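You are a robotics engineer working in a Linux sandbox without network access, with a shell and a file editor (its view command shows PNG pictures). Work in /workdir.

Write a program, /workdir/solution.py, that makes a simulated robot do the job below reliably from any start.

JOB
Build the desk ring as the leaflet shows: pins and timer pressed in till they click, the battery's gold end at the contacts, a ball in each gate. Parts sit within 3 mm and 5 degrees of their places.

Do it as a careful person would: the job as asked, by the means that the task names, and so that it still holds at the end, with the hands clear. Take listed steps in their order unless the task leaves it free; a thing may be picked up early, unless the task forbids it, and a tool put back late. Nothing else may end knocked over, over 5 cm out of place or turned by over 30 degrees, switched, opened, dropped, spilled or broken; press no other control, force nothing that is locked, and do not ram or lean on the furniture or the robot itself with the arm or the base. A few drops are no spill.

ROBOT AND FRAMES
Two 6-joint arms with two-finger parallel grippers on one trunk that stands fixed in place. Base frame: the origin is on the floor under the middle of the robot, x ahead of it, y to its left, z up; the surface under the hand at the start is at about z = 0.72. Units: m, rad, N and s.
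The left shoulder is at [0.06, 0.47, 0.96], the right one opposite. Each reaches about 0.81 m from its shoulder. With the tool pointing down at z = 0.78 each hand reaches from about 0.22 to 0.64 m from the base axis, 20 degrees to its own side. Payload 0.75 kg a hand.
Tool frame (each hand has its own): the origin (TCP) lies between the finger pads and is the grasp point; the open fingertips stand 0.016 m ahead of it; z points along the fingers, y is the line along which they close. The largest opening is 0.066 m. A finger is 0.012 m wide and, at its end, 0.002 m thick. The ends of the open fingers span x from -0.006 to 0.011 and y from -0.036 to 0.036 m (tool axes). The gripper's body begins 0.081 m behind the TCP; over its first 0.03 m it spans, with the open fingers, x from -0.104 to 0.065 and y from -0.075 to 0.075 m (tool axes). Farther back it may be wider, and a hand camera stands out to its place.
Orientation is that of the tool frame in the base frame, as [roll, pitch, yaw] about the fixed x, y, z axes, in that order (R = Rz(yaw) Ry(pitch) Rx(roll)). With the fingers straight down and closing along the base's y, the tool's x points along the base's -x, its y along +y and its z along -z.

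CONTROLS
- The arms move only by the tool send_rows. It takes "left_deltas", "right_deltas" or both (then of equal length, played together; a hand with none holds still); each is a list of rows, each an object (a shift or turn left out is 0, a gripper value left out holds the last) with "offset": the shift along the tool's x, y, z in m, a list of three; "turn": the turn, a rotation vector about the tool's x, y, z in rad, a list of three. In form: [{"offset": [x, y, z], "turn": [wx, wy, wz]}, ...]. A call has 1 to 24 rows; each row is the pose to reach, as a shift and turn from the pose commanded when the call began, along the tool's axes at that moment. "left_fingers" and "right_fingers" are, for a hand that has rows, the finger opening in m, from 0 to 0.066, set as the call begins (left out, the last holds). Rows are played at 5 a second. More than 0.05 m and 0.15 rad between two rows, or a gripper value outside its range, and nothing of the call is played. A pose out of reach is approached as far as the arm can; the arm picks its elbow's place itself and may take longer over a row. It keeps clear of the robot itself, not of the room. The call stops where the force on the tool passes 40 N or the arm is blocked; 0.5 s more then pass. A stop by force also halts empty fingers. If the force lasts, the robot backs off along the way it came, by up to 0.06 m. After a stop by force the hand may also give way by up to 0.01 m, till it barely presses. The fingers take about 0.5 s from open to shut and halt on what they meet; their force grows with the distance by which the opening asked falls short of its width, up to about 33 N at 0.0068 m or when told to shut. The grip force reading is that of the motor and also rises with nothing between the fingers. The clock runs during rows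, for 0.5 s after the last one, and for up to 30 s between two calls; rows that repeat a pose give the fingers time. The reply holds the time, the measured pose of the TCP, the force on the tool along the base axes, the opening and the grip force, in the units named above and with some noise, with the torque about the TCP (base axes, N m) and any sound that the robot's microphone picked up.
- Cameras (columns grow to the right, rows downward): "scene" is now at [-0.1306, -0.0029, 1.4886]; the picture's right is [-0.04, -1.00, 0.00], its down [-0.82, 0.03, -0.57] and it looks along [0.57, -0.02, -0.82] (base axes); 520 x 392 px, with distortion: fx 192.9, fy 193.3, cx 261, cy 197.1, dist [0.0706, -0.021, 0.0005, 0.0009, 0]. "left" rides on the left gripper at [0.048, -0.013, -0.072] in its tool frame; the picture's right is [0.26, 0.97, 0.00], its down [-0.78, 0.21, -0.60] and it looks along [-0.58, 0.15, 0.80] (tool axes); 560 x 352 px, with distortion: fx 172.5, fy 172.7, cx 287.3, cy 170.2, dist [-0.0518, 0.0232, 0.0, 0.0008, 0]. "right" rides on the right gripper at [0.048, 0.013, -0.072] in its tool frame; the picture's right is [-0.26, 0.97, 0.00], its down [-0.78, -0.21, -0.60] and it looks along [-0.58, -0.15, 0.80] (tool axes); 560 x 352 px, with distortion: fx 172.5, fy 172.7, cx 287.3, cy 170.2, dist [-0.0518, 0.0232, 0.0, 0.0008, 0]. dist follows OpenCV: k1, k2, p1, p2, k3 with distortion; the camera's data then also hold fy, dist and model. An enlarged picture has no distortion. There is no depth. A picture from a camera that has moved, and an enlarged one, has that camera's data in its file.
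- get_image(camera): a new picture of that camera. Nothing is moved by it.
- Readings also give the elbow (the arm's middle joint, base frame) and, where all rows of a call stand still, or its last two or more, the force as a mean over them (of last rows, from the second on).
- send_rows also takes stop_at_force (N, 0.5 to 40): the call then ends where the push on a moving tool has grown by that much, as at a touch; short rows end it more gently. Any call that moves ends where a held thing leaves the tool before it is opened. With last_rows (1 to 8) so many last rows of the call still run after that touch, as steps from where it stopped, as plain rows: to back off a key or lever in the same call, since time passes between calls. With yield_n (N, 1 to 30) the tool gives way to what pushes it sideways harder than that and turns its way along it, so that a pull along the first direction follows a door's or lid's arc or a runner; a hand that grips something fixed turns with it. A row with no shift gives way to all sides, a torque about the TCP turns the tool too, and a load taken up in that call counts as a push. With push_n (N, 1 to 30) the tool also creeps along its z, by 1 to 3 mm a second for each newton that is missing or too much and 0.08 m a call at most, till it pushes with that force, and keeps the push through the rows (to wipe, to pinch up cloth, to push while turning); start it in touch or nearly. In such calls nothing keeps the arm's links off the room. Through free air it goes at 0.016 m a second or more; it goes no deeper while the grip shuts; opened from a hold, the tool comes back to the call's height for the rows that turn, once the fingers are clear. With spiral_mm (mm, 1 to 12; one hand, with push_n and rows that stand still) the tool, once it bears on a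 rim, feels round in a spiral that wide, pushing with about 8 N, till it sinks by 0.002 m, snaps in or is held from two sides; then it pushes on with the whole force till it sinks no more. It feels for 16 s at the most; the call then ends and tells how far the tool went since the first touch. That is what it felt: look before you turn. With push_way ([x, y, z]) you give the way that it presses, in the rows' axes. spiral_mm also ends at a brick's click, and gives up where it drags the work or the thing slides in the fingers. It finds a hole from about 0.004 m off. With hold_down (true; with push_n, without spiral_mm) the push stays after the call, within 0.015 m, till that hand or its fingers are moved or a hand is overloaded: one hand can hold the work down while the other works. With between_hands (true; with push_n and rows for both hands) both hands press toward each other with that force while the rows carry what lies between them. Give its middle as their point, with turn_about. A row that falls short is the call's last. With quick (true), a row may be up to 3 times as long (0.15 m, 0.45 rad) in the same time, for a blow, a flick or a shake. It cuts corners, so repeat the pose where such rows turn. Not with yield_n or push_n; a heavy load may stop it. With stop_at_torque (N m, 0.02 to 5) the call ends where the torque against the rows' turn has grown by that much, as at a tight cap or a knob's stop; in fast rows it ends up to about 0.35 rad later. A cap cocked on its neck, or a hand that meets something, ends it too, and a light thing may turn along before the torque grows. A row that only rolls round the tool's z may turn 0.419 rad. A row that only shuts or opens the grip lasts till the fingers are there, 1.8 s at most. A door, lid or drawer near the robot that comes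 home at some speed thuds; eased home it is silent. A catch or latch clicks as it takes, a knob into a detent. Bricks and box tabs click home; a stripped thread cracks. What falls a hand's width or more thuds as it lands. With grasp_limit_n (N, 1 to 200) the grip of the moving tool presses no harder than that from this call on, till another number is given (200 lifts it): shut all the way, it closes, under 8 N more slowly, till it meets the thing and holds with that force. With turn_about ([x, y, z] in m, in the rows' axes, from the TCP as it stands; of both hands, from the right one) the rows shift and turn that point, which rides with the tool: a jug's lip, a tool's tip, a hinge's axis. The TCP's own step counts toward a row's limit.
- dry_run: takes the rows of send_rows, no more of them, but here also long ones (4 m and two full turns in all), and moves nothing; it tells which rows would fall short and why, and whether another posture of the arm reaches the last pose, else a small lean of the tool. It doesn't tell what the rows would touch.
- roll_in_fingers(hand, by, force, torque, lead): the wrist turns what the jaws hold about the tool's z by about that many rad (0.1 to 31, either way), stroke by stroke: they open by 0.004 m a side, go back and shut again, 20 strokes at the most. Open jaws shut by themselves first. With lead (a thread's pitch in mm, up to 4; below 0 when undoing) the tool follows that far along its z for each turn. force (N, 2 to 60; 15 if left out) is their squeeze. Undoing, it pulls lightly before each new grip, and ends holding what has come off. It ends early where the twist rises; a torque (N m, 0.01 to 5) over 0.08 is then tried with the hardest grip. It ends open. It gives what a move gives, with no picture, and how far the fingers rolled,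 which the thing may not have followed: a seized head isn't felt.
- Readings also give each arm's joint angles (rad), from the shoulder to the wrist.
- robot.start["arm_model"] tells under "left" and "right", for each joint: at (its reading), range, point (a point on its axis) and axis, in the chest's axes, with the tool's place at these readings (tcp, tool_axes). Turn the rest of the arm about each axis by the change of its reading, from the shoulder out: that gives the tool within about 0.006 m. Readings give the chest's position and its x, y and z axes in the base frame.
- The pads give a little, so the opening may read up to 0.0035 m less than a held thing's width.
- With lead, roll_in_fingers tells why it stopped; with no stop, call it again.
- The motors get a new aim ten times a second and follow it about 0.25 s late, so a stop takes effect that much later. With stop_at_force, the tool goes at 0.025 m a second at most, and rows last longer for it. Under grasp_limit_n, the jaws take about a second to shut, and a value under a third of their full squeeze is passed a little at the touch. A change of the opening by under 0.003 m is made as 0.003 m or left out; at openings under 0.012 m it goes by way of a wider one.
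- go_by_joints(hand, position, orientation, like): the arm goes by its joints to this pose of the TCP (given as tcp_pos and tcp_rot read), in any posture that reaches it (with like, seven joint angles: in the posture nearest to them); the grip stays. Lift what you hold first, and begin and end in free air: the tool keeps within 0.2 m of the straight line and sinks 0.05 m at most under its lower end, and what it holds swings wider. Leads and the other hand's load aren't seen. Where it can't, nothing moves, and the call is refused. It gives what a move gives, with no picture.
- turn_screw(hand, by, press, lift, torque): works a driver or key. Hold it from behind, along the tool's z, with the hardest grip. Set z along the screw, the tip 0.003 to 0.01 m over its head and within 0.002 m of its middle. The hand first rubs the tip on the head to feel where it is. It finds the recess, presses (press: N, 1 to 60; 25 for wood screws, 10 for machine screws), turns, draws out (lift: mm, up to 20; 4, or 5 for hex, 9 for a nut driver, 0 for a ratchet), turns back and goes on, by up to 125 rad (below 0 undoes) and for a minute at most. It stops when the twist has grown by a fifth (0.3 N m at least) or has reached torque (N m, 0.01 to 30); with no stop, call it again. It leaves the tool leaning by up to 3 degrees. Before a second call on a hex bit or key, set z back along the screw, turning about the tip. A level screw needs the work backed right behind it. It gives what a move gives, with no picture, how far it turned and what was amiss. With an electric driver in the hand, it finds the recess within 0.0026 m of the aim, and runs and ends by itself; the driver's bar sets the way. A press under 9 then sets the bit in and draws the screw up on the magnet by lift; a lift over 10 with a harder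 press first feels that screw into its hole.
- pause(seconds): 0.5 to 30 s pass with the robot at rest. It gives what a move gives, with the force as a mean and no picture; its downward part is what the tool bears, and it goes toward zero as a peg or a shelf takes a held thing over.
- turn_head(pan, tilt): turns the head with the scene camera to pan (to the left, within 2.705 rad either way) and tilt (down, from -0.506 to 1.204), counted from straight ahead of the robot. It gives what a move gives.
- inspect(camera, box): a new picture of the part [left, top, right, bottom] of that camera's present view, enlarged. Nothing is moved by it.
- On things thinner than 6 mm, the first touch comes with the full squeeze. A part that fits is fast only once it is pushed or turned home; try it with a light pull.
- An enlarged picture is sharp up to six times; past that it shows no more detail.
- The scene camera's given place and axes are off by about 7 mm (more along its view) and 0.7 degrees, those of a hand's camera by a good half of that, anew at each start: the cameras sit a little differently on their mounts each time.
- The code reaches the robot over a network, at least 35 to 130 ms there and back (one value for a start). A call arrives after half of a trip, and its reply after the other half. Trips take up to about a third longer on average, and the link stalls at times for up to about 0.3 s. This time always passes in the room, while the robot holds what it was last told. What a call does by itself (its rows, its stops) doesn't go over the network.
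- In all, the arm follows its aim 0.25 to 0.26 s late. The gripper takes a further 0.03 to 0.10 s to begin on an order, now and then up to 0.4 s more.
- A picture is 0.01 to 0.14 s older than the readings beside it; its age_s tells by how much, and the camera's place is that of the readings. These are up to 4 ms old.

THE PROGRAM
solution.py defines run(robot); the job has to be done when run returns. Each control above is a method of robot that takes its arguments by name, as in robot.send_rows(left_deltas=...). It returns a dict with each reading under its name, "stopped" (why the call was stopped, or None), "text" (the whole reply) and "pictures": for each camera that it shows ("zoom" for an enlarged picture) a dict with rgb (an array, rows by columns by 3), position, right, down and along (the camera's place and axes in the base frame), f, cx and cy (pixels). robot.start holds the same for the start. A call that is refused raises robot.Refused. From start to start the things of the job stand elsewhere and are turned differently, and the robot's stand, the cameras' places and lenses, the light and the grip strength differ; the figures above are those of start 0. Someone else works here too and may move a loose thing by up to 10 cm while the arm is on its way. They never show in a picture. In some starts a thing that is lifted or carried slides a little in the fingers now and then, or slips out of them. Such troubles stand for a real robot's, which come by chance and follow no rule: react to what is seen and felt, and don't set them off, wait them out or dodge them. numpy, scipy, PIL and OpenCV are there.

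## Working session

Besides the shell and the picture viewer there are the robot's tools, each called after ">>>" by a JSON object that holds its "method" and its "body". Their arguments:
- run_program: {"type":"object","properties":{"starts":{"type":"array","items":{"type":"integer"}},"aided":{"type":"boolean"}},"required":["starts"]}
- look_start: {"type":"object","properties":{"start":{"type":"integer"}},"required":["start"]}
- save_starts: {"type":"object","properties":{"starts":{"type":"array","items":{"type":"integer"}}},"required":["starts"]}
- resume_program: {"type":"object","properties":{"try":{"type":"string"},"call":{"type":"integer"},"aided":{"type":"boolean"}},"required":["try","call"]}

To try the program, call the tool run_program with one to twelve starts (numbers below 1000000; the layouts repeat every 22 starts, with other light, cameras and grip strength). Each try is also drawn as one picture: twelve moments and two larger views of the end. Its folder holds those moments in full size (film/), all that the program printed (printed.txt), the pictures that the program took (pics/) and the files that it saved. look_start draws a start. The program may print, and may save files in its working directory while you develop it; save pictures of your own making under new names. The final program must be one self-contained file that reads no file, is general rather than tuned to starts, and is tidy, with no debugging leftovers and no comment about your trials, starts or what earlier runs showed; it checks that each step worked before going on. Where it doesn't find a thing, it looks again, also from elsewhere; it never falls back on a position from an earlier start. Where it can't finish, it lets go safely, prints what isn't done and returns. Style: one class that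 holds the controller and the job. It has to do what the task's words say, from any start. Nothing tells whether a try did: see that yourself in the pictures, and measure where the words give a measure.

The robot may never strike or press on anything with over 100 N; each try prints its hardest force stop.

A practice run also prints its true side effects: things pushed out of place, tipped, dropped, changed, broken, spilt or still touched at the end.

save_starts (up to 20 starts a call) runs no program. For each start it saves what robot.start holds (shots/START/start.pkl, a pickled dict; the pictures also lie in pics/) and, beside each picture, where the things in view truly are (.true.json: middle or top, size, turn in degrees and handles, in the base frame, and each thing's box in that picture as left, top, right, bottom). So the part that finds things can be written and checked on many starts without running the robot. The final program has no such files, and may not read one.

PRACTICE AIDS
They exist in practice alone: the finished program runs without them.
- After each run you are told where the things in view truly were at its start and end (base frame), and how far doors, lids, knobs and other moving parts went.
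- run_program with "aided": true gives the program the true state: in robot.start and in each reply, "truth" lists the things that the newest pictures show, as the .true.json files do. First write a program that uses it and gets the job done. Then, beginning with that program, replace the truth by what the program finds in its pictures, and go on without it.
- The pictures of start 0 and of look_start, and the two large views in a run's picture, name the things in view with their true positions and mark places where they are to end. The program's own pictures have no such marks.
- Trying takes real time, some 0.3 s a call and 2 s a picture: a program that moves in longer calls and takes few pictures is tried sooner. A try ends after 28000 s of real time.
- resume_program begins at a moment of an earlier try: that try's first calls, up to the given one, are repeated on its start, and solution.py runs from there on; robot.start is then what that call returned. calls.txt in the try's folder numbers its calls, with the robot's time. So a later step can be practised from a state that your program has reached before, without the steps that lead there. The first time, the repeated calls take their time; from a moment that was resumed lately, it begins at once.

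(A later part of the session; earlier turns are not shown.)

```bash
cd /workdir; wc -l src/*.py; cat src/0_head.py src/h_control.py
```

```text
    5 src/0_head.py
   83 src/a_geom.py
  115 src/b_shape.py
  178 src/c_parts.py
  231 src/d_view.py
  174 src/e_find.py
   69 src/f_kin.py
  148 src/g_plan.py
  198 src/h_control.py
  517 src/i_job.py
    6 src/z_run.py
 1724 total
"""Build the desk ring: blocks, curves, pins, timer, battery and balls, in the leaflet's order.

The head's camera finds the board, the tray and the parts. Each hand then measures its own errors on the board,
and looks from close by before it takes a part, while it holds it, and after it has put it down.
"""


HOVER = 0.06
MOST_STEPS, MOST_TROUBLES = 150, 9
PRESSED = 'pin', 'timer'
SEAT_PLAY = {'pin': (4.5 * MM, 0.25), 'battery': (3 * MM, 4 * DEG), 'ball': (2.5 * MM, np.inf)}
CALIBRATION_VIEWS = ((-0.1, 0.12, 0.16, 0.8, 0.15), (-0.02, 0.16, 0.13, 1.7, 0.3), (-0.12, 0.03, 0.13, -0.1, 0.2),
                     (-0.08, 0.1, 0.14, 3.2, -0.25), (-0.06, 0.08, 0.12, 1.0, 0.3), (-0.1, 0.1, 0.13, 0.3, 0.1))


class DeskRing:
    """The controller of both arms and the job."""

    def __init__(self, robot):
        self.robot, self.reply, self.clicked = robot, robot.start, False
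        self.arms = [Record(name=name, sign=sign, shoulder=np.array([0.06, -0.47 * sign, 0.96]), error=np.zeros(9),
                            aim=None, in_step=False, camera=None, calibrated=False, parked=False, holding=None,
                            hold=None, square_hold=None, sure=True, mishaps=[])
                     for name, sign in (('right', 1), ('left', -1))]
        *fixtures, self.kinds = make_kit()
        self.board, self.tray, self.leaflet = (Record(kind=kind, pose=None, seat=None) for kind in fixtures)
        self.parts, self.assembly, self.troubles = [], self.board.kind.shape, 0
        self.head_error = self.edge = self.table = self.last = None

    # ------------------------------------------------------------ the robot

    def call(self, control, **arguments):
        try:
            reply = getattr(self.robot, control)(**arguments)
        except self.robot.Refused as refusal:
            raise RuntimeError(f'{control} was refused: {refusal}') from refusal
        self.reply = {**self.reply, **reply}
        self.clicked |= 'snap' in reply['text'] or 'click' in reply['text']
        return reply

    def read_tool(self, arm):
        turned = Rotation.from_euler('xyz', self.reply[arm.name + '_tcp_rot']).as_matrix()
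        return frame(turned, self.reply[arm.name + '_tcp_pos'])

    def joints(self, arm):
        return joints_at(arm, self.read_tool(arm))

    def grip(self, arm):
        return grip_at(arm, self.joints(arm))

    def opening(self, arm):
        return self.reply[arm.name + '_gripper_width']

    def swing(self, arm, joints):
        """Go by the joints; after that the arm's aim is known again."""
        tool = tool_at(arm, joints)
        self.call('go_by_joints', hand=arm.name, position=tool[:3, 3].tolist(),
                  orientation=Rotation.from_matrix(tool[:3, :3]).as_euler('xyz').tolist(),
                  like=np.insert(joints, 2, 0).tolist())
        arm.aim, arm.in_step = joints, True

    def send(self, arm, aims, fingers=None, **options):
        """Play joint aims as rows, with more rows between those that are far apart."""
        queue = []
        for before, aim in zip([arm.aim] + aims, aims):
            tools = tool_at(arm, np.linspace(before, aim, 7))
            steps = np.linalg.norm([difference(*pair).reshape(2, 3) for pair in zip(tools, tools[1:])], axis=2).max(0)
            count = int(max(*6 * steps / (0.045, 0.14), np.abs(aim - before).max() / 0.14)) + 1
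            queue += list(np.linspace(before, aim, count + 1)[1:])
        while queue:
            batch, queue = queue[:24], queue[24:]
            rows = inverse(tool_at(arm, arm.aim)) @ tool_at(arm, np.array(batch))
            order = {arm.name + '_deltas': [{'offset': row[:3, 3].tolist(), 'turn': turn_of(row).tolist()} for row in rows]}
            if fingers is not None:
                order[arm.name + '_fingers'], fingers = float(np.clip(fingers, 0, 0.066)), None
            stopped = self.call('send_rows', **order, **options)['stopped']
            arm.aim, arm.parked = batch[-1], False
            if stopped or options:
                arm.aim, arm.in_step = self.joints(arm) - friction_lag(self.joints(arm), 0), False
            if options and not stopped:
                self.swing(arm, arm.aim)
            if stopped and not options:
                raise RuntimeError(f'the {arm.name} arm was stopped: {stopped}')

    def follow(self, arm, path, push=None, fingers=None):
        """Take the joints along a path, aiming past their friction; push is a force to end with."""
        path = np.array([self.joints(arm), *path])
        ways = np.clip(np.gradient(path, axis=0) * len(path) / 0.002, -1, 1)
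        aims = [joints - friction_lag(joints, way) for joints, way in zip(path, ways)]
        if push is not None:
            extra = pushing(arm, path[-1], push)
            pushed = path[-1] + extra - friction_lag(path[-1], np.clip(extra / 0.002, -1, 1))
            aims += [(aims[-1] + pushed) / 2, pushed]
        self.send(arm, aims + aims[-1:], fingers)

    def line(self, arm, *goals, step=0.02, **options):
        """Move the grip straight from pose to pose, by steps of this length."""
        path = []
        for start, goal in zip((self.grip(arm), *goals), goals):
            way = difference(goal, start)
            count = int(max(np.linalg.norm(way[:3]) / step, np.linalg.norm(way[3:]) / 0.1)) + 1
            path += [joints_for(arm, displaced(start, way * k / count)) for k in range(1, count + 1)]
        self.follow(arm, path, **options)

    def set_fingers(self, arm, opening):
        joints = self.joints(arm)
        self.send(arm, [joints - friction_lag(joints, 0)] * 4, opening)

    def travel(self, arm, goal, fingers=None):
        """Go to a grip pose by the joints, with the shoulder raised enough to pass over everything."""
        for other in self.arms:
            if other is not arm:
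                self.park(other)
        if self.grip(arm)[2, 3] < TABLE + 0.07:
            self.line(arm, drawn_back(self.grip(arm), HOVER))
        start, end = self.joints(arm), joints_for(arm, goal)
        body = [HAND_BODY, *fingers_at(np.array([0.02, 0.066]))]
        if arm.holding:
            body.append(apply(inverse(arm.hold), arm.holding.kind.footing))
        heights, shares = self.ground()[12], np.linspace(0, 1, 41)
        for lift in (0, 0.06, 0.12, 0.2, 0.3, 0.45, 0.7):
            path = start + np.outer(shares, end - start)
            path[:, 1] -= np.interp(shares, (0, 0.2, 0.8, 1), (0, lift, lift, 0))
            room = headroom(heights, grip_at(arm, path), np.vstack(body))
            if (room > np.interp(shares, (0, 0.2, 0.8, 1), (room[0], 0.03, 0.03, room[-1])).clip(None, 0.03) - 0.008).all():
                break
        self.follow(arm, path[[8, 32, 40]], fingers=fingers)
        if np.abs(self.joints(arm) - end).max() > 0.025 or not arm.in_step:
            self.swing(arm, end - friction_lag(end, 0))

    def park(self, arm):
        """Take a hand out of the other's way and out of the head's view."""
        if not arm.parked:
            goal = pointing((0.3, -0.6 * arm.sign, 1.03), 0)
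            arm.parked = True
            if self.table is None:
                self.swing(arm, joints_for(arm, goal))
            else:
                self.travel(arm, goal)
            arm.parked = True

    # ------------------------------------------------------------ cameras

    def look(self, arm, around=None, radius=0.0):
        """A picture from a hand, enlarged round a point if one is given."""
        if around is None:
            picture = self.call('get_image', camera=arm.name)['pictures'][arm.name]
        else:
            wide = make_view(self.robot.start['pictures'][arm.name], self.grip(arm) @ arm.camera)
            at = pixels_of(wide, around + radius * np.r_[np.eye(3), -np.eye(3)])
            half = min(max((np.ptp(at, axis=0) / wide.size).max() / 2, 1 / 9), 0.5) * wide.size
            middle = np.clip((at.min(0) + at.max(0)) / 2, half, wide.size - half)
            part = [int(v) for v in np.r_[middle - half, middle + half]]
            picture = self.call('inspect', camera=arm.name, box=part)['pictures']['zoom']
        grip = self.grip(arm)
        fingers = make_shape(finger_pair(self.opening(arm) / MM, 1), 100)
        return make_view(picture, grip @ arm.camera, [(fingers, grip)])

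    def calibrate_camera(self, arm):
        """Find where the camera sits on the hand from the outline of the open fingers."""
        picture = self.call('get_image', camera=arm.name)['pictures'][arm.name]
        told = inverse(self.read_tool(arm) @ PAD_OFFSET) @ told_pose(picture)
        tips = make_shape(finger_pair(self.opening(arm) / MM, root=-34), 0.7)
        keep = tips.points[:, 2] > -0.03
        tips = Record(**{**vars(tips), 'points': tips.points[keep], 'tangents': tips.tangents[keep],
                         'sharp': tips.sharp[keep] & False, 'normals': [n[keep] for n in tips.normals]})
        arm.camera = told
        views = [make_view(picture, told), self.look(arm, apply(self.grip(arm), (0, 0, 0.005)), 0.045)]
        views[1].pose, views[1].hiding = told, []
        start = search(views[0], tips, [np.eye(4)], lattice(0.013, 0.011, 0.014, step=MM))[0]
        found = fit(views, tips, start, [0.005] * 3 + [0.4 * DEG] * 3, (6, 4, 3, 3, 2, 2, 1.5, 1, 1, 1))
        arm.camera = inverse(found.pose) @ told
        return found.quality > 0.85

    def calibrate_arm(self, arm):
        """Find how far the joints are off their readings, by looking at the board from several postures."""
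        shape, sightings, arm.error = self.assembly, [], np.zeros(9)
        middle, camera_known = shift(shape.middle), self.calibrate_camera(arm)

        def misfit(error):
            misses = [root @ difference(grip_at(arm, joints, error) @ seen @ middle, self.board.pose @ middle) / 3
                      for joints, seen, root in sightings]
            return np.r_[np.ravel(misses), error / (0.025, 0.004, 0.004, 0.04, 0.03, 0.06, 0.012, 0.012, 0.003)]

        for ahead, aside, height, bearing, lean in CALIBRATION_VIEWS:
            goal = pointing(self.board.pose[:3, 3] + (ahead, -arm.sign * aside, height), arm.sign * bearing, lean)
            while leeway(joints_for(arm, goal)) < 0:
                goal = shift(0.02 * (arm.shoulder - goal[:3, 3]) * (1, 1, 0)) @ goal
            self.travel(arm, goal)
            camera_known = camera_known or self.calibrate_camera(arm)
            view, = behind([self.look(arm)], self.things(self.board, self.leaflet))
            reach = 0.012 if sightings else 0.04
            starts = search(view, shape, self.board.pose @ about('z', np.arange(-3, 4) * 2 * DEG), lattice(reach, reach, 0, step=3 * MM))
            found = max((fit([view], shape, start, [0.02] * 3 + [0.08] * 3, (8, 6, 4, 4, 3, 2, 1.5, 1, 1))
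                         for start in starts[:2]), key=lambda found: found.quality)
            if camera_known and found.quality > 0.55:
                root = np.linalg.cholesky(found.knowledge).T
                sightings.append((self.joints(arm), inverse(self.grip(arm)) @ found.pose, root))
                arm.error = least_squares(misfit, arm.error, x_scale=0.01, loss='soft_l1').x
            if len(sightings) >= 4 and np.abs(misfit(arm.error)).mean() < 2 and np.abs(arm.error[6:]).max() < 0.02:
                arm.calibrated = True
                return
        raise RuntimeError(f'the {arm.name} hand does not see the board well')
```

```bash
cd /workdir; sed -n 1,330p src/i_job.py
```

```text
    # ------------------------------------------------------------ what stands where

    def things(self, *without):
        return [thing for thing in (self.board, self.tray, self.leaflet, *self.parts)
                if thing.pose is not None and not any(thing is other for other in without)]

    def ground(self, *without):
        return ground_of(self.table, self.things(*without))

    def loose(self, kind):
        return [part for part in self.parts if part.kind is kind and part.seat is None]

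    def open_seats(self, kind):
        taken = [part.seat for part in self.parts if part.kind is kind]
        return [number for number in range(len(kind.seats)) if number not in taken]

    def missing(self, kind):
        return len(self.open_seats(kind)) - len(self.loose(kind))

    def fixture_under(self, pose):
        for fixture in (self.board, self.tray):
            if (np.abs(apply(inverse(fixture.pose), pose[:3, 3])[:2]) < fixture.kind.shape.corners[:, :2].max(0)).all():
                return fixture
        return None

    def set_fixture(self, fixture, pose):
        """Note where the board or the tray stands now; what is on it goes along."""
        pose = levelled(pose, fixture.pose[2, 3])
        for part in self.things(self.board, self.tray, self.leaflet):
            if self.fixture_under(part.pose) is fixture:
                part.pose = pose @ inverse(fixture.pose) @ part.pose
        fixture.pose = pose

    def update_assembly(self):
        """The board and the parts that are home on it, as one shape."""
        solids = list(self.board.kind.solids)
        for part in self.parts:
            if part.home:
                seat = part.kind.seats[part.seat]
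                solids += [moved(solid, frame(seat[:3, :3], seat[:3, 3] / MM)) for solid in part.kind.solids]
        self.assembly = make_shape(solids, 2.5)

    def mosaic(self, camera, pose):
        """An overhead view of the table, from enlarged pictures of a camera."""
        wide = make_view(self.robot.start['pictures'][camera], pose)
        points = lattice(0.37, 0.68, 0, step=0.02) + (0.58, 0, TABLE)
        at = pixels_of(wide, points[in_picture(wide, points)])
        size = wide.size * max(wide.focal[0] * SURVEY_SCALE / (pose[2, 3] - TABLE) / 1.3, 1 / 6)
        views = []
        for cell in np.unique((at - at.min(0)) // (0.93 * size), axis=0):
            corner = np.clip(at.min(0) + (0.93 * cell - 0.035) * size, 0, wide.size - size)
            picture = self.call('inspect', camera=camera, box=[round(v) for v in np.r_[corner, corner + size]])['pictures']['zoom']
            views.append(make_view(picture, pose))
        return overhead(views, np.array([0.2, -0.68]), np.array([0.95, 0.68]))

    def survey(self):
        """Look the table over with the head's camera: keep what is still there, and find the rest."""
        for arm in self.arms:
            self.park(arm)
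            if arm.holding and self.opening(arm) < 0.006:
                self.parts, arm.holding = [part for part in self.parts if part is not arm.holding], None
        self.call('turn_head', pan=0.0, tilt=0.8)
        pose = told_pose(self.call('get_image', camera='scene')['pictures']['scene'])
        view = self.mosaic('scene', pose if self.head_error is None else self.head_error @ pose)
        if self.head_error is None:
            self.get_bearings(view)
        for fixture, shape in ((self.board, self.assembly), (self.tray, self.tray.kind.shape)):
            kind = Record(**{**vars(fixture.kind), 'shape': shape})
            if not still_there(view, kind, fixture.pose, 0.8):
                pose = find_fixture(view, kind, on_table(view, self.edge))
                if pose is not None:
                    self.set_fixture(fixture, pose)
        self.parts = [part for part in self.parts if part.pose is None
                      or still_there(*behind([view], self.things(part)), part.kind, part.pose, 0.55 if part.home else 0.85)]
        self.find_missing(view)
        self.update_assembly()

    def get_bearings(self, view):
        """Find the fixtures and the table's edge; the level board tells how the head's camera is off."""
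        pose = find_fixture(view, self.board.kind, view.shown, rise=0.015, lean=0.012)
        if pose is None:
            raise RuntimeError('the board is not in sight')
        pose = fit([view], self.board.kind.shape, pose, (0.01, 0.01, 0.012, 0.012, 0.012, 0.1), (2, 1.5, 1, 1)).pose
        self.board.pose = levelled(pose, BOARD_TOP)
        error = self.board.pose @ inverse(pose)
        view.pose = error @ view.pose
        self.edge = near_edge(view, self.board.pose)
        self.tray.pose = find_fixture(view, self.tray.kind, on_table(view, self.edge))
        if self.tray.pose is None:
            raise RuntimeError('the tray is not in sight')
        self.leaflet.pose = find_leaflet(view, self.leaflet.kind, self.board.pose)
        self.head_error, self.table = error, table_map(self.edge, *self.board.pose[1, 3] + np.array([-0.2, 0.2]))

    def find_missing(self, view):
        """Look in an overhead view for the parts whose places aren't known, the plainest kinds first."""
        free = on_table(view, self.edge)
        for thing in self.things():
            shape = thing.kind.shape
            bare = (shape.colours == thing.kind.colour) & (thing is self.board or thing is self.tray)
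            free &= ~cover(view, apply(thing.pose, shape.triangles[~bare]), 6 if thing is self.leaflet else 2)
        heights = ground_of(np.full(MAP_SIZE, TABLE, np.float32), [self.board, self.tray])[0]
        for kind in 2 * sorted(self.kinds, key=lambda kind: PLAINEST_FIRST.index(kind.colour)):
            for found in find_parts(view, kind, self.missing(kind), self.things(), free, heights) if self.missing(kind) else ():
                self.parts.append(Record(kind=kind, pose=found.pose, seat=None, home=False, examined=False))
                free &= ~cover(view, apply(found.pose, kind.shape.triangles))
        for thing in self.things():
            aside = thing.pose[1, 3] + np.array([-0.03, 0.03])
            self.table = np.maximum(self.table, table_map(self.edge, *np.sort(np.r_[aside, self.board.pose[1, 3]])[::2]))

    def scan(self, arm, aside):
        """Look for missing parts across the table, with a hand's camera."""
        self.travel(arm, pointing((0.45, -aside * arm.sign, 1.0), arm.sign * np.pi / 2, 0.35), fingers=0.066)
        view = self.mosaic(arm.name, self.grip(arm) @ arm.camera)
        view.shown &= ~cover(view, apply(self.grip(arm), make_shape(finger_pair(66, 2), 100).triangles))
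        self.find_missing(view)

    # ------------------------------------------------------------ close looks

    def measure_fixture(self, fixture, views):
        """Fit the board or the tray in close views; gives its pose as this hand sees it."""
        shape = self.assembly if fixture is self.board else fixture.kind.shape
        views = behind(views, [thing for thing in self.things(fixture) if thing.seat is None or not thing.home])
        found = refind(views[::-1], shape, fixture.pose, 0.012, 0.08, 0.005)
        if found.quality < 0.4:
            raise RuntimeError(f'the {fixture.kind.name} is not where it was')
        self.set_fixture(fixture, found.pose)
        return found.pose

    def measure_part(self, arm, part, reach=0.012):
        """Fit a part that lies under the hand; gives the views. A pin that lies may point either way."""
        shape, guesses = part.kind.shape, [part.pose]
        if part.kind.name == 'pin' and abs(part.pose[2, 2]) < 0.5:
            guesses.append(turned(part.pose, (0, 0, 0.025), np.pi * UP))
        views = [self.look(arm, apply(part.pose, shape.middle), shape.radius + reach), self.look(arm)]
        found = max((refind(behind(views[:1], self.things(part)), shape, guess, reach, 0.25, 0.05) for guess in guesses),
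                    key=lambda found: found.quality * found.count)
        if found.quality < 0.4 or found.count < 25:
            self.parts = [other for other in self.parts if other is not part]
            raise RuntimeError(f'a {part.kind.name} is not where it was')
        part.pose = label_up(views[0], found.pose) if part.kind.name == 'battery' else found.pose
        return views

    def measure_neighbours(self, part, views):
        for thing in self.things(part, self.board, self.leaflet):
            near = np.linalg.norm(apply(thing.pose, thing.kind.footing) - part.pose[:3, 3], axis=1).min()
            if thing.seat is None and near < part.kind.shape.radius + 0.04:
                found = refind(behind(views[::-1], self.things(thing)), thing.kind.shape, thing.pose, 0.008, 0.1)
                if found.quality > 0.55 and found.count > 20:
                    thing.pose = displaced(thing.pose, difference(found.pose, thing.pose) * (1, 1, 0, 0, 0, 1))

    def measure_hold(self, arm, around):
        """Fit the part in the fingers, in views that also show what lies round a point; gives the views."""
        part, grip = arm.holding, self.grip(arm)
        middle = apply(grip @ inverse(arm.hold), part.kind.shape.middle)
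        radius = part.kind.shape.radius + 0.008 + 0.3 * np.linalg.norm(around - middle)
        views = [self.look(arm, 0.7 * middle + 0.3 * around, radius), self.look(arm)]
        holds = [arm.hold] if abs(arm.hold[:3, 1] @ arm.square_hold[:3, 1]) > 0.995 else [arm.hold, arm.square_hold]
        found = max((refind(views[:1], part.kind.shape, grip @ inverse(hold), 0.008, 0.4, axes=grip[:3, (2, 0, 1)])
                     for hold in holds), key=lambda found: found.quality)
        arm.sure = found.quality > 0.45
        if arm.sure:
            arm.hold = inverse(found.pose) @ grip
        return behind(views, [Record(kind=part.kind, pose=grip @ inverse(arm.hold))])

    # ------------------------------------------------------------ taking and putting

    def approach(self, arm, *goals, **options):
        """Come down along a line on which nothing should be met. Empty fingers that end beside it come down anew."""
        start, allowance = self.grip(arm), np.eye(4)
        for last in (arm.holding, False, True):
            self.line(arm, *(allowance @ goal for goal in goals), **options)
            miss = (goals[-1] - self.grip(arm))[:3, 3]
            if np.linalg.norm(miss) > 0.008 or miss[2] < -0.0045:
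                raise RuntimeError(f'something is in the way of the {arm.name} hand')
            if last or np.linalg.norm(miss[:2]) < 2.4 * MM:
                return
            self.line(arm, start)
            allowance = shift(0.6 * miss) @ allowance

    def reach_for(self, arm, grip, opening):
        self.approach(arm, drawn_back(grip, 0.035), drawn_back(grip, 0.004), grip, step=0.01, fingers=opening)

    def close_on(self, arm, width, opening):
        self.set_fingers(arm, 0)
        if abs(self.opening(arm) - width) > 0.005:
            self.let_go(arm, opening)
            raise RuntimeError('the fingers did not close on what they were to take')

    def let_go(self, arm, opening):
        arm.holding = None
        self.set_fingers(arm, opening)
        self.line(arm, drawn_back(self.grip(arm), 0.01), drawn_back(self.grip(arm), HOVER))

    def take(self, leg):
        """Take a part as planned. False if, seen from close by, it can't be taken that way."""
        arm, part, hold = leg.arm, leg.part, leg.hold @ leg.skew
        self.travel(arm, drawn_back(part.pose @ leg.turn @ hold, HOVER), fingers=min(leg.opening + 0.02, 0.066))
        self.measure_neighbours(part, self.measure_part(arm, part))
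        grip = part.pose @ leg.turn @ hold
        (cost,), (opening,) = rate_grips(arm, grip[None], leg.width[None], self.ground(part))
        if cost > leg.cost + 3:
            arm.mishaps.append(grip)
            return False
        self.reach_for(arm, grip, opening)
        self.close_on(arm, leg.width, opening)
        arm.holding, arm.hold, arm.square_hold, arm.sure, part.pose = part, hold, leg.hold, True, None
        self.line(arm, shift(0, 0, 0.02) @ grip, shift(0, 0, HOVER) @ grip)
        return True

    def rate_turns(self, arm, pose, ground):
        """For each turn in which the held part can be put to a pose: the cost, and how wide the fingers may open."""
        turns = arm.holding.kind.turns
        return rate_grips(arm, pose @ turns @ arm.hold, np.full(len(turns), self.opening(arm) + MM), ground)

    def best_turn(self, arm, pose):
        costs, openings = self.rate_turns(arm, pose, self.ground())
        if costs.min() == np.inf:
            raise RuntimeError(f'the {arm.holding.kind.name} is held in a way that does not suit its place')
        return arm.holding.kind.turns[costs.argmin()], openings[costs.argmin()]

    def put(self, arm, pose):
        """Put the held part down at a pose, which may be a seat or a hole in the tray."""
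        part, kind, fixture = arm.holding, arm.holding.kind, self.fixture_under(pose)
        seat = self.seat_at(kind, shift(0, 0, -kind.release) @ pose)
        way, opening = self.best_turn(arm, pose)
        self.travel(arm, shift(0, 0, HOVER) @ pose @ way @ arm.hold)
        if self.opening(arm) < 0.006:
            raise RuntimeError(f'the {kind.name} has slipped out')
        views = self.measure_hold(arm, pose[:3, 3])
        goal, self.clicked = pose, False
        if fixture:
            place = inverse(fixture.pose) @ pose
            goal, pose = self.measure_fixture(fixture, views) @ place, fixture.pose @ place
        if seat is not None and not arm.sure:
            raise RuntimeError(f'the {kind.name} is not held as it was taken')
        if seat is None and not (kind.name == 'pin' and pose[2, 2] > 0.9):
            self.line(arm, shift(0, 0, 0.012) @ goal @ way @ arm.hold, goal @ way @ arm.hold, step=0.01, push=-1.5 * UP)
        else:
            self.insert(arm, goal @ shift(0, 0, -kind.release * (seat is not None)), way)
        self.let_go(arm, opening)
        down = seat is not None and (self.clicked or kind.name not in PRESSED)
        part.pose = self.board.pose @ kind.seats[seat] if down else pose
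        self.check_put(arm, part)

    def insert(self, arm, seat, way):
        """Lead the held part into a seat; if it comes to bear on the rim, feel for the way in."""
        kind = arm.holding.kind
        *entry, goal = [seat @ shift(point) @ way @ arm.hold for point in (*kind.entry, kind.release * UP)]
        force = 12 if kind.name == 'timer' else 5
        self.approach(arm, *entry, step=0.01)
        self.line(arm, goal, step=0.003, push=None if kind.release else -force * UP)
        short = (self.grip(arm) - goal)[2, 3]
        if short > (3 if kind.release else 2) * MM and kind.name != 'ball' and not self.clicked:
            self.send(arm, [arm.aim] * 2, push_n=force + 5, spiral_mm=4, push_way=(-self.grip(arm)[2, :3]).tolist())

    def seat_at(self, kind, pose, above=0.0):
        """The open seat on which a part in this pose sits, or over which it stands by no more than this."""
        for number in self.open_seats(kind):
            off = inverse(self.board.pose @ kind.seats[number]) @ pose
            middle = apply(off, kind.shape.middle) - kind.shape.middle
            middle[2] -= np.clip(middle[2], 0, above)
            angle = np.arccos(((np.einsum('ij,kij->k', off[:3, :3], kind.turns[:, :3, :3]).max() - 1) / 2).clip(-1, 1))
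            if (np.array([np.linalg.norm(middle), angle]) < SEAT_PLAY.get(kind.name, (2 * MM, 3.5 * DEG))).all():
                return number
        return None

    def check_put(self, arm, part):
        """See where a part has come to lie, and whether that is a seat."""
        views, part.examined = self.measure_part(arm, part, 0.01), True
        if self.fixture_under(part.pose) is self.board:
            seen = part.pose
            board = self.measure_fixture(self.board, views)
            part.pose = self.board.pose @ inverse(board) @ seen
            part.seat = self.seat_at(part.kind, part.pose, 0.01 * (part.kind.name in PRESSED))
            if part.seat is not None and (self.clicked or part.kind.name not in PRESSED):
                self.mark_home(part)
        else:
            self.measure_neighbours(part, views)

    def mark_home(self, part):
        part.home, part.pose = True, self.board.pose @ part.kind.seats[part.seat]
        self.update_assembly()

    def carry(self, parts, goals):
        """Carry one of these parts one leg on the way to one of the goals."""
        kind, under_way = parts[0].kind, [part for part in parts if part is self.last or self.fixture_under(part.pose) is self.board]
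        parts = under_way or parts
        ground = self.ground(*under_way)
        leg = next_leg(self.arms, parts, [self.ground(part) for part in parts], goals,
                       lambda: self.stops(parts, ground), ground)
        if leg is None:
            self.get_at(parts)
        elif self.take(leg):
            self.last = leg.part
            self.put(leg.arm, leg.to)

    def get_at(self, parts):
        """No way is known for these parts: look at them from close by, or take away what lies next to one."""
        for part in parts:
            if not part.examined:
                return self.examine(part)
        self.troubles += 1
        others = [other for other in self.parts if other.seat is None and other.kind is not parts[0].kind]
        gaps = [min(np.linalg.norm(other.pose[:3, 3] - part.pose[:3, 3]) for part in parts) for other in others]
        if min(gaps, default=1) > 0.09:
            raise RuntimeError(f'no hand can get a {parts[0].kind.name} to its place')
        self.clear_away(others[np.argmin(gaps)], self.board.pose)

    def free_holes(self, ground):
        holes = [self.tray.pose @ shift(x * MM, y * MM, 2.7 * MM) for x, y in TRAY_PINS]
        return [hole for hole in holes if ground[0][cells(hole[:3, 3])] < TRAY_TOP + 5 * MM]

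    def stops(self, parts, ground):
        """Where such parts can be set down on their way."""
        kind = parts[0].kind
        if kind.name != 'pin':
            upright = all(part.pose[2, 2] > 0.7 for part in parts)
            return resting_places(self.arms, kind, kind.rests[:1] if upright else kind.rests, ground)
        return self.free_holes(ground) + self.goals(kind) + resting_places(self.arms, kind, kind.rests[1:2], ground)

    def goals(self, kind):
        return [shift(0, 0, kind.release) @ self.board.pose @ kind.seats[number] for number in self.open_seats(kind)]

    def hand_over(self, part, height):
        """The handiest arm and pose for shut fingertips at this height over the top of a part."""
        top = np.r_[apply(part.pose, part.kind.shape.middle)[:2], apply(part.pose, part.kind.shape.corners)[:, 2].max()]
        tips = np.array([pointing(top + height * UP, bearing, lean) @ shift(0, 0, -0.0155)
                         for bearing in np.arange(24) * np.pi / 12 for lean in np.arange(-4, 7) * 0.12])
        ground = self.ground(part)
```

```bash
cd /workdir; sed -n 330,800p src/i_job.py; cat src/z_run.py
```

```text
        ground = self.ground(part)
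        costs = np.array([rate_grips(arm, shift(0, 0, -0.004) @ tips, np.full(len(tips), -0.005), ground)[0] for arm in self.arms])
        if costs.min() == np.inf:
            raise RuntimeError(f'no hand can get over the {part.kind.name}')
        number, best = np.unravel_index(costs.argmin(), costs.shape)
        return self.arms[number], tips[best]

    def examine(self, part):
        """Take a close look at a part that may be in a seat."""
        arm, pose = self.hand_over(part, 0.045)
        self.travel(arm, pose, fingers=0.06)
        self.clicked = False
        self.check_put(arm, part)

    def press(self, part):
        """Push a pin or the timer home with shut fingers, till it clicks or is all the way down."""
        arm, tip = self.hand_over(part, 0)
        held = inverse(part.pose) @ tip
        self.travel(arm, shift(0, 0, 0.04) @ tip, fingers=0.04)
        before = apply(part.pose, part.kind.shape.middle)
        self.measure_part(arm, part, 0.008)
        tip = shift(apply(part.pose, part.kind.shape.middle) - before) @ tip
        self.approach(arm, shift(0, 0, 0.02) @ tip, shift(0, 0, 0.006) @ tip, step=0.005, fingers=0)
        self.clicked = False
        for force in (10, 18, 26):
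            if not self.clicked:
                self.line(arm, tip, push=-force * UP)
        short = (self.grip(arm) - self.board.pose @ part.kind.seats[part.seat] @ held)[2, 3]
        self.line(arm, shift(0, 0, 0.045) @ tip)
        if not self.clicked and abs(short) > 2.5 * MM:
            raise RuntimeError(f'the {part.kind.name} did not click')
        self.mark_home(part)

    # ------------------------------------------------------------ the board

    def in_the_way(self, goal):
        """The things that the board would meet, or that lie on it, as it slides to a pose."""
        way = difference(goal, self.board.pose)
        passed = [inverse(displaced(self.board.pose, way * share)) for share in (0.25, 0.5, 0.75, 1)]
        return [thing for thing in self.things(self.board) if thing.seat is None
                and min(np.abs(apply(back @ thing.pose, thing.kind.footing)[:, :2]).max(1).min() for back in passed) < 0.128]

    def clear_away(self, part, board_pose):
        """Put a part where it stays handy, away from the finished ring at its present place and at another."""
        kind, ring = part.kind, []
        for pose in (self.board.pose, board_pose):
            ring.append(Record(kind=self.board.kind, pose=shift(0, 0, 4 * MM) @ pose))
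            ring += [Record(kind=other, pose=pose @ seat) for other in self.kinds for seat in other.seats]
        ground = ground_of(self.table, self.things() + ring)
        rests = sorted(kind.rests, key=lambda rest: -rest[2, :3] @ part.pose[2, :3])[:1]
        places = resting_places(self.arms, kind, kind.rests[1:2] if kind.name == 'pin' else rests, ground)
        places += self.free_holes(ground) * (kind.name == 'pin')
        taking = grip_table(self.arms, kind, [part.pose], self.ground(part)).costs
        costs = (taking + 2 * grip_table(self.arms, kind, places, ground).costs).min((1, 2)) if places else np.inf
        if np.min(costs) == np.inf:
            raise RuntimeError(f'no hand can take the {kind.name} out of the way')
        self.carry([part], [places[costs.argmin()]])

    def slide_board(self, ahead):
        """One step toward having the board square to the table, with its middle this far ahead."""
        square = np.round(heading(self.board.pose) / (np.pi / 2)) * np.pi / 2
        goals = [shift(ahead, self.board.pose[1, 3] + aside, BOARD_TOP) @ about('z', yaw)
                 for aside in (0, -0.015, 0.015, -0.03, 0.03) for yaw in (square, heading(self.board.pose))]
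        goal = min(goals, key=lambda goal: sum(9 if thing.kind.grips is None else 1 for thing in self.in_the_way(goal)))
        for thing in self.in_the_way(goal):
            if thing.kind.grips is not None:
                return self.clear_away(thing, goal)
        here = grip_table(self.arms, self.board.kind, [self.board.pose], self.ground())
        there = grip_table(self.arms, self.board.kind, [goal], ground_of(self.table, []))
        costs = (here.costs + there.costs)[0]
        if costs.min() == np.inf:
            raise RuntimeError('no hand can move the board')
        a, g = np.unravel_index(costs.argmin(), costs.shape)
        arm, hold, opening = self.arms[a], self.board.kind.grips.poses[g], here.openings[0, a, g]
        self.travel(arm, shift(0, 0, HOVER) @ self.board.pose @ hold, fingers=0.066)
        self.reach_for(arm, self.measure_fixture(self.board, [self.look(arm)]) @ hold, opening)
        self.measure_fixture(self.board, [self.look(arm)])
        self.close_on(arm, self.board.kind.grips.widths[g], opening)
        hold = inverse(self.board.pose) @ self.grip(arm)
        self.line(arm, goal @ hold, step=0.008, push=3.5 * unit((goal - self.board.pose)[:3, 3]))
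        self.set_fixture(self.board, self.grip(arm) @ inverse(hold))
        self.let_go(arm, opening)
        self.measure_fixture(self.board, [self.look(arm)])

    # ------------------------------------------------------------ the job

    def advance(self, kind):
        """Do the next thing that this step of the leaflet needs."""
        for arm in self.arms:
            if arm.holding:
                return self.dispose(arm, kind)
        ahead = self.board.pose[0, 3]
        near = np.clip(0.41, self.edge + 0.08, self.edge + 0.122)
        aboard = [part for part in self.parts if part.seat is None and self.fixture_under(part.pose) is self.board]
        unsure = [part for part in aboard if not part.examined]
        strays = [part for part in aboard if part.kind is not kind]
        unpressed = sorted((part for part in self.parts if part.seat is not None and not part.home), key=lambda part: -part.pose[0, 3])
        if unsure:
            self.examine(unsure[0])
        elif not any(part.seat is not None for part in self.parts) and ahead > near + 0.015:
            self.slide_board(near)
        elif strays:
            self.clear_away(strays[0], self.board.pose)
        elif self.open_seats(kind) and not self.loose(kind):
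            self.look_for(kind)
        elif self.open_seats(kind) and (kind.name != 'timer' or ahead > self.edge + 0.11):
            self.carry(self.loose(kind), self.goals(kind))
        elif unpressed and unpressed[0].pose[0, 3] > self.edge + 0.008:
            self.press(unpressed[0])
        else:
            self.slide_board(self.edge + 0.122)

    def look_for(self, kind):
        self.survey()
        for arm, aside in itertools.product(self.arms, (0.3, 0.6)):
            if not self.loose(kind):
                self.scan(arm, aside)
        if not self.loose(kind):
            raise RuntimeError(f'a {kind.name} is nowhere to be seen')

    def undone(self):
        return [kind for kind in self.kinds if sum(part.kind is kind and part.home for part in self.parts) < len(kind.seats)]

    def dispose(self, arm, kind):
        """Go on with a part that is still in a hand: to its seat if it is held well for that, else to a free place."""
        part, ground = arm.holding, self.ground()
        goals = self.goals(kind) if part.kind is kind and arm.sure and self.troubles % 3 else []
        for poses in (goals, resting_places(self.arms, part.kind, part.kind.rests[:1 + (part.kind.name == 'pin')][-1:], ground)):
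            costs = [self.rate_turns(arm, pose, ground)[0].min() for pose in poses]
            if min(costs, default=np.inf) < np.inf:
                return self.put(arm, poses[np.argmin(costs)])
        raise RuntimeError(f'there is no place to put the {part.kind.name} down')

    def progress(self):
        return sum(part.home + (part.seat is not None) for part in self.parts)

    def build(self):
        """Work through the leaflet. After a trouble, and at the end, look the table over and go on from what is there."""
        look_again, best = self.table is None, 0
        for _ in range(MOST_STEPS):
            try:
                if look_again:
                    self.survey()
                    look_again = False
                for arm in self.arms:
                    if not arm.calibrated and not any(other.holding for other in self.arms):
                        self.calibrate_arm(arm)
                if not self.undone():
                    return
                self.advance(self.undone()[0])
                look_again = not self.undone()
            except RuntimeError as trouble:
                self.note(trouble)
                look_again = True
            if self.progress() > best:
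                best, self.troubles = self.progress(), 0
                for arm in self.arms:
                    arm.mishaps = []
            if self.troubles > MOST_TROUBLES:
                return

    def note(self, trouble):
        """Shun the hand pose in which a trouble came; if troubles keep coming, distrust the arm's calibration."""
        print(f'Looking again: {trouble}.')
        self.troubles += 1
        for arm in self.arms:
            if not arm.parked:
                arm.mishaps.append(self.grip(arm))
                arm.calibrated &= bool(arm.holding) or self.troubles % 4 > 0

    def lower(self, arm):
        """Set what a hand holds straight down on what is below it."""
        grip = self.grip(arm)
        room = headroom(self.ground()[2], (grip @ inverse(arm.hold))[None], arm.holding.kind.footing)[0]
        self.line(arm, shift(0, 0, -room) @ grip)
        self.let_go(arm, self.opening(arm) + 0.012)

    def finish(self):
        """Leave the hands empty and clear, and tell what isn't done."""
        for arm in self.arms:
            for empty_hand in (lambda: self.dispose(arm, None), lambda: self.lower(arm)):
                with suppress(RuntimeError):
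                    if arm.holding:
                        empty_hand()
            with suppress(RuntimeError):
                self.park(arm)
        names = ', '.join(kind.name for kind in self.undone())
        print(f'Not done: {names}.' if names else 'The desk ring is built.')


def run(robot):
    job = DeskRing(robot)
    job.build()
    job.finish()
```

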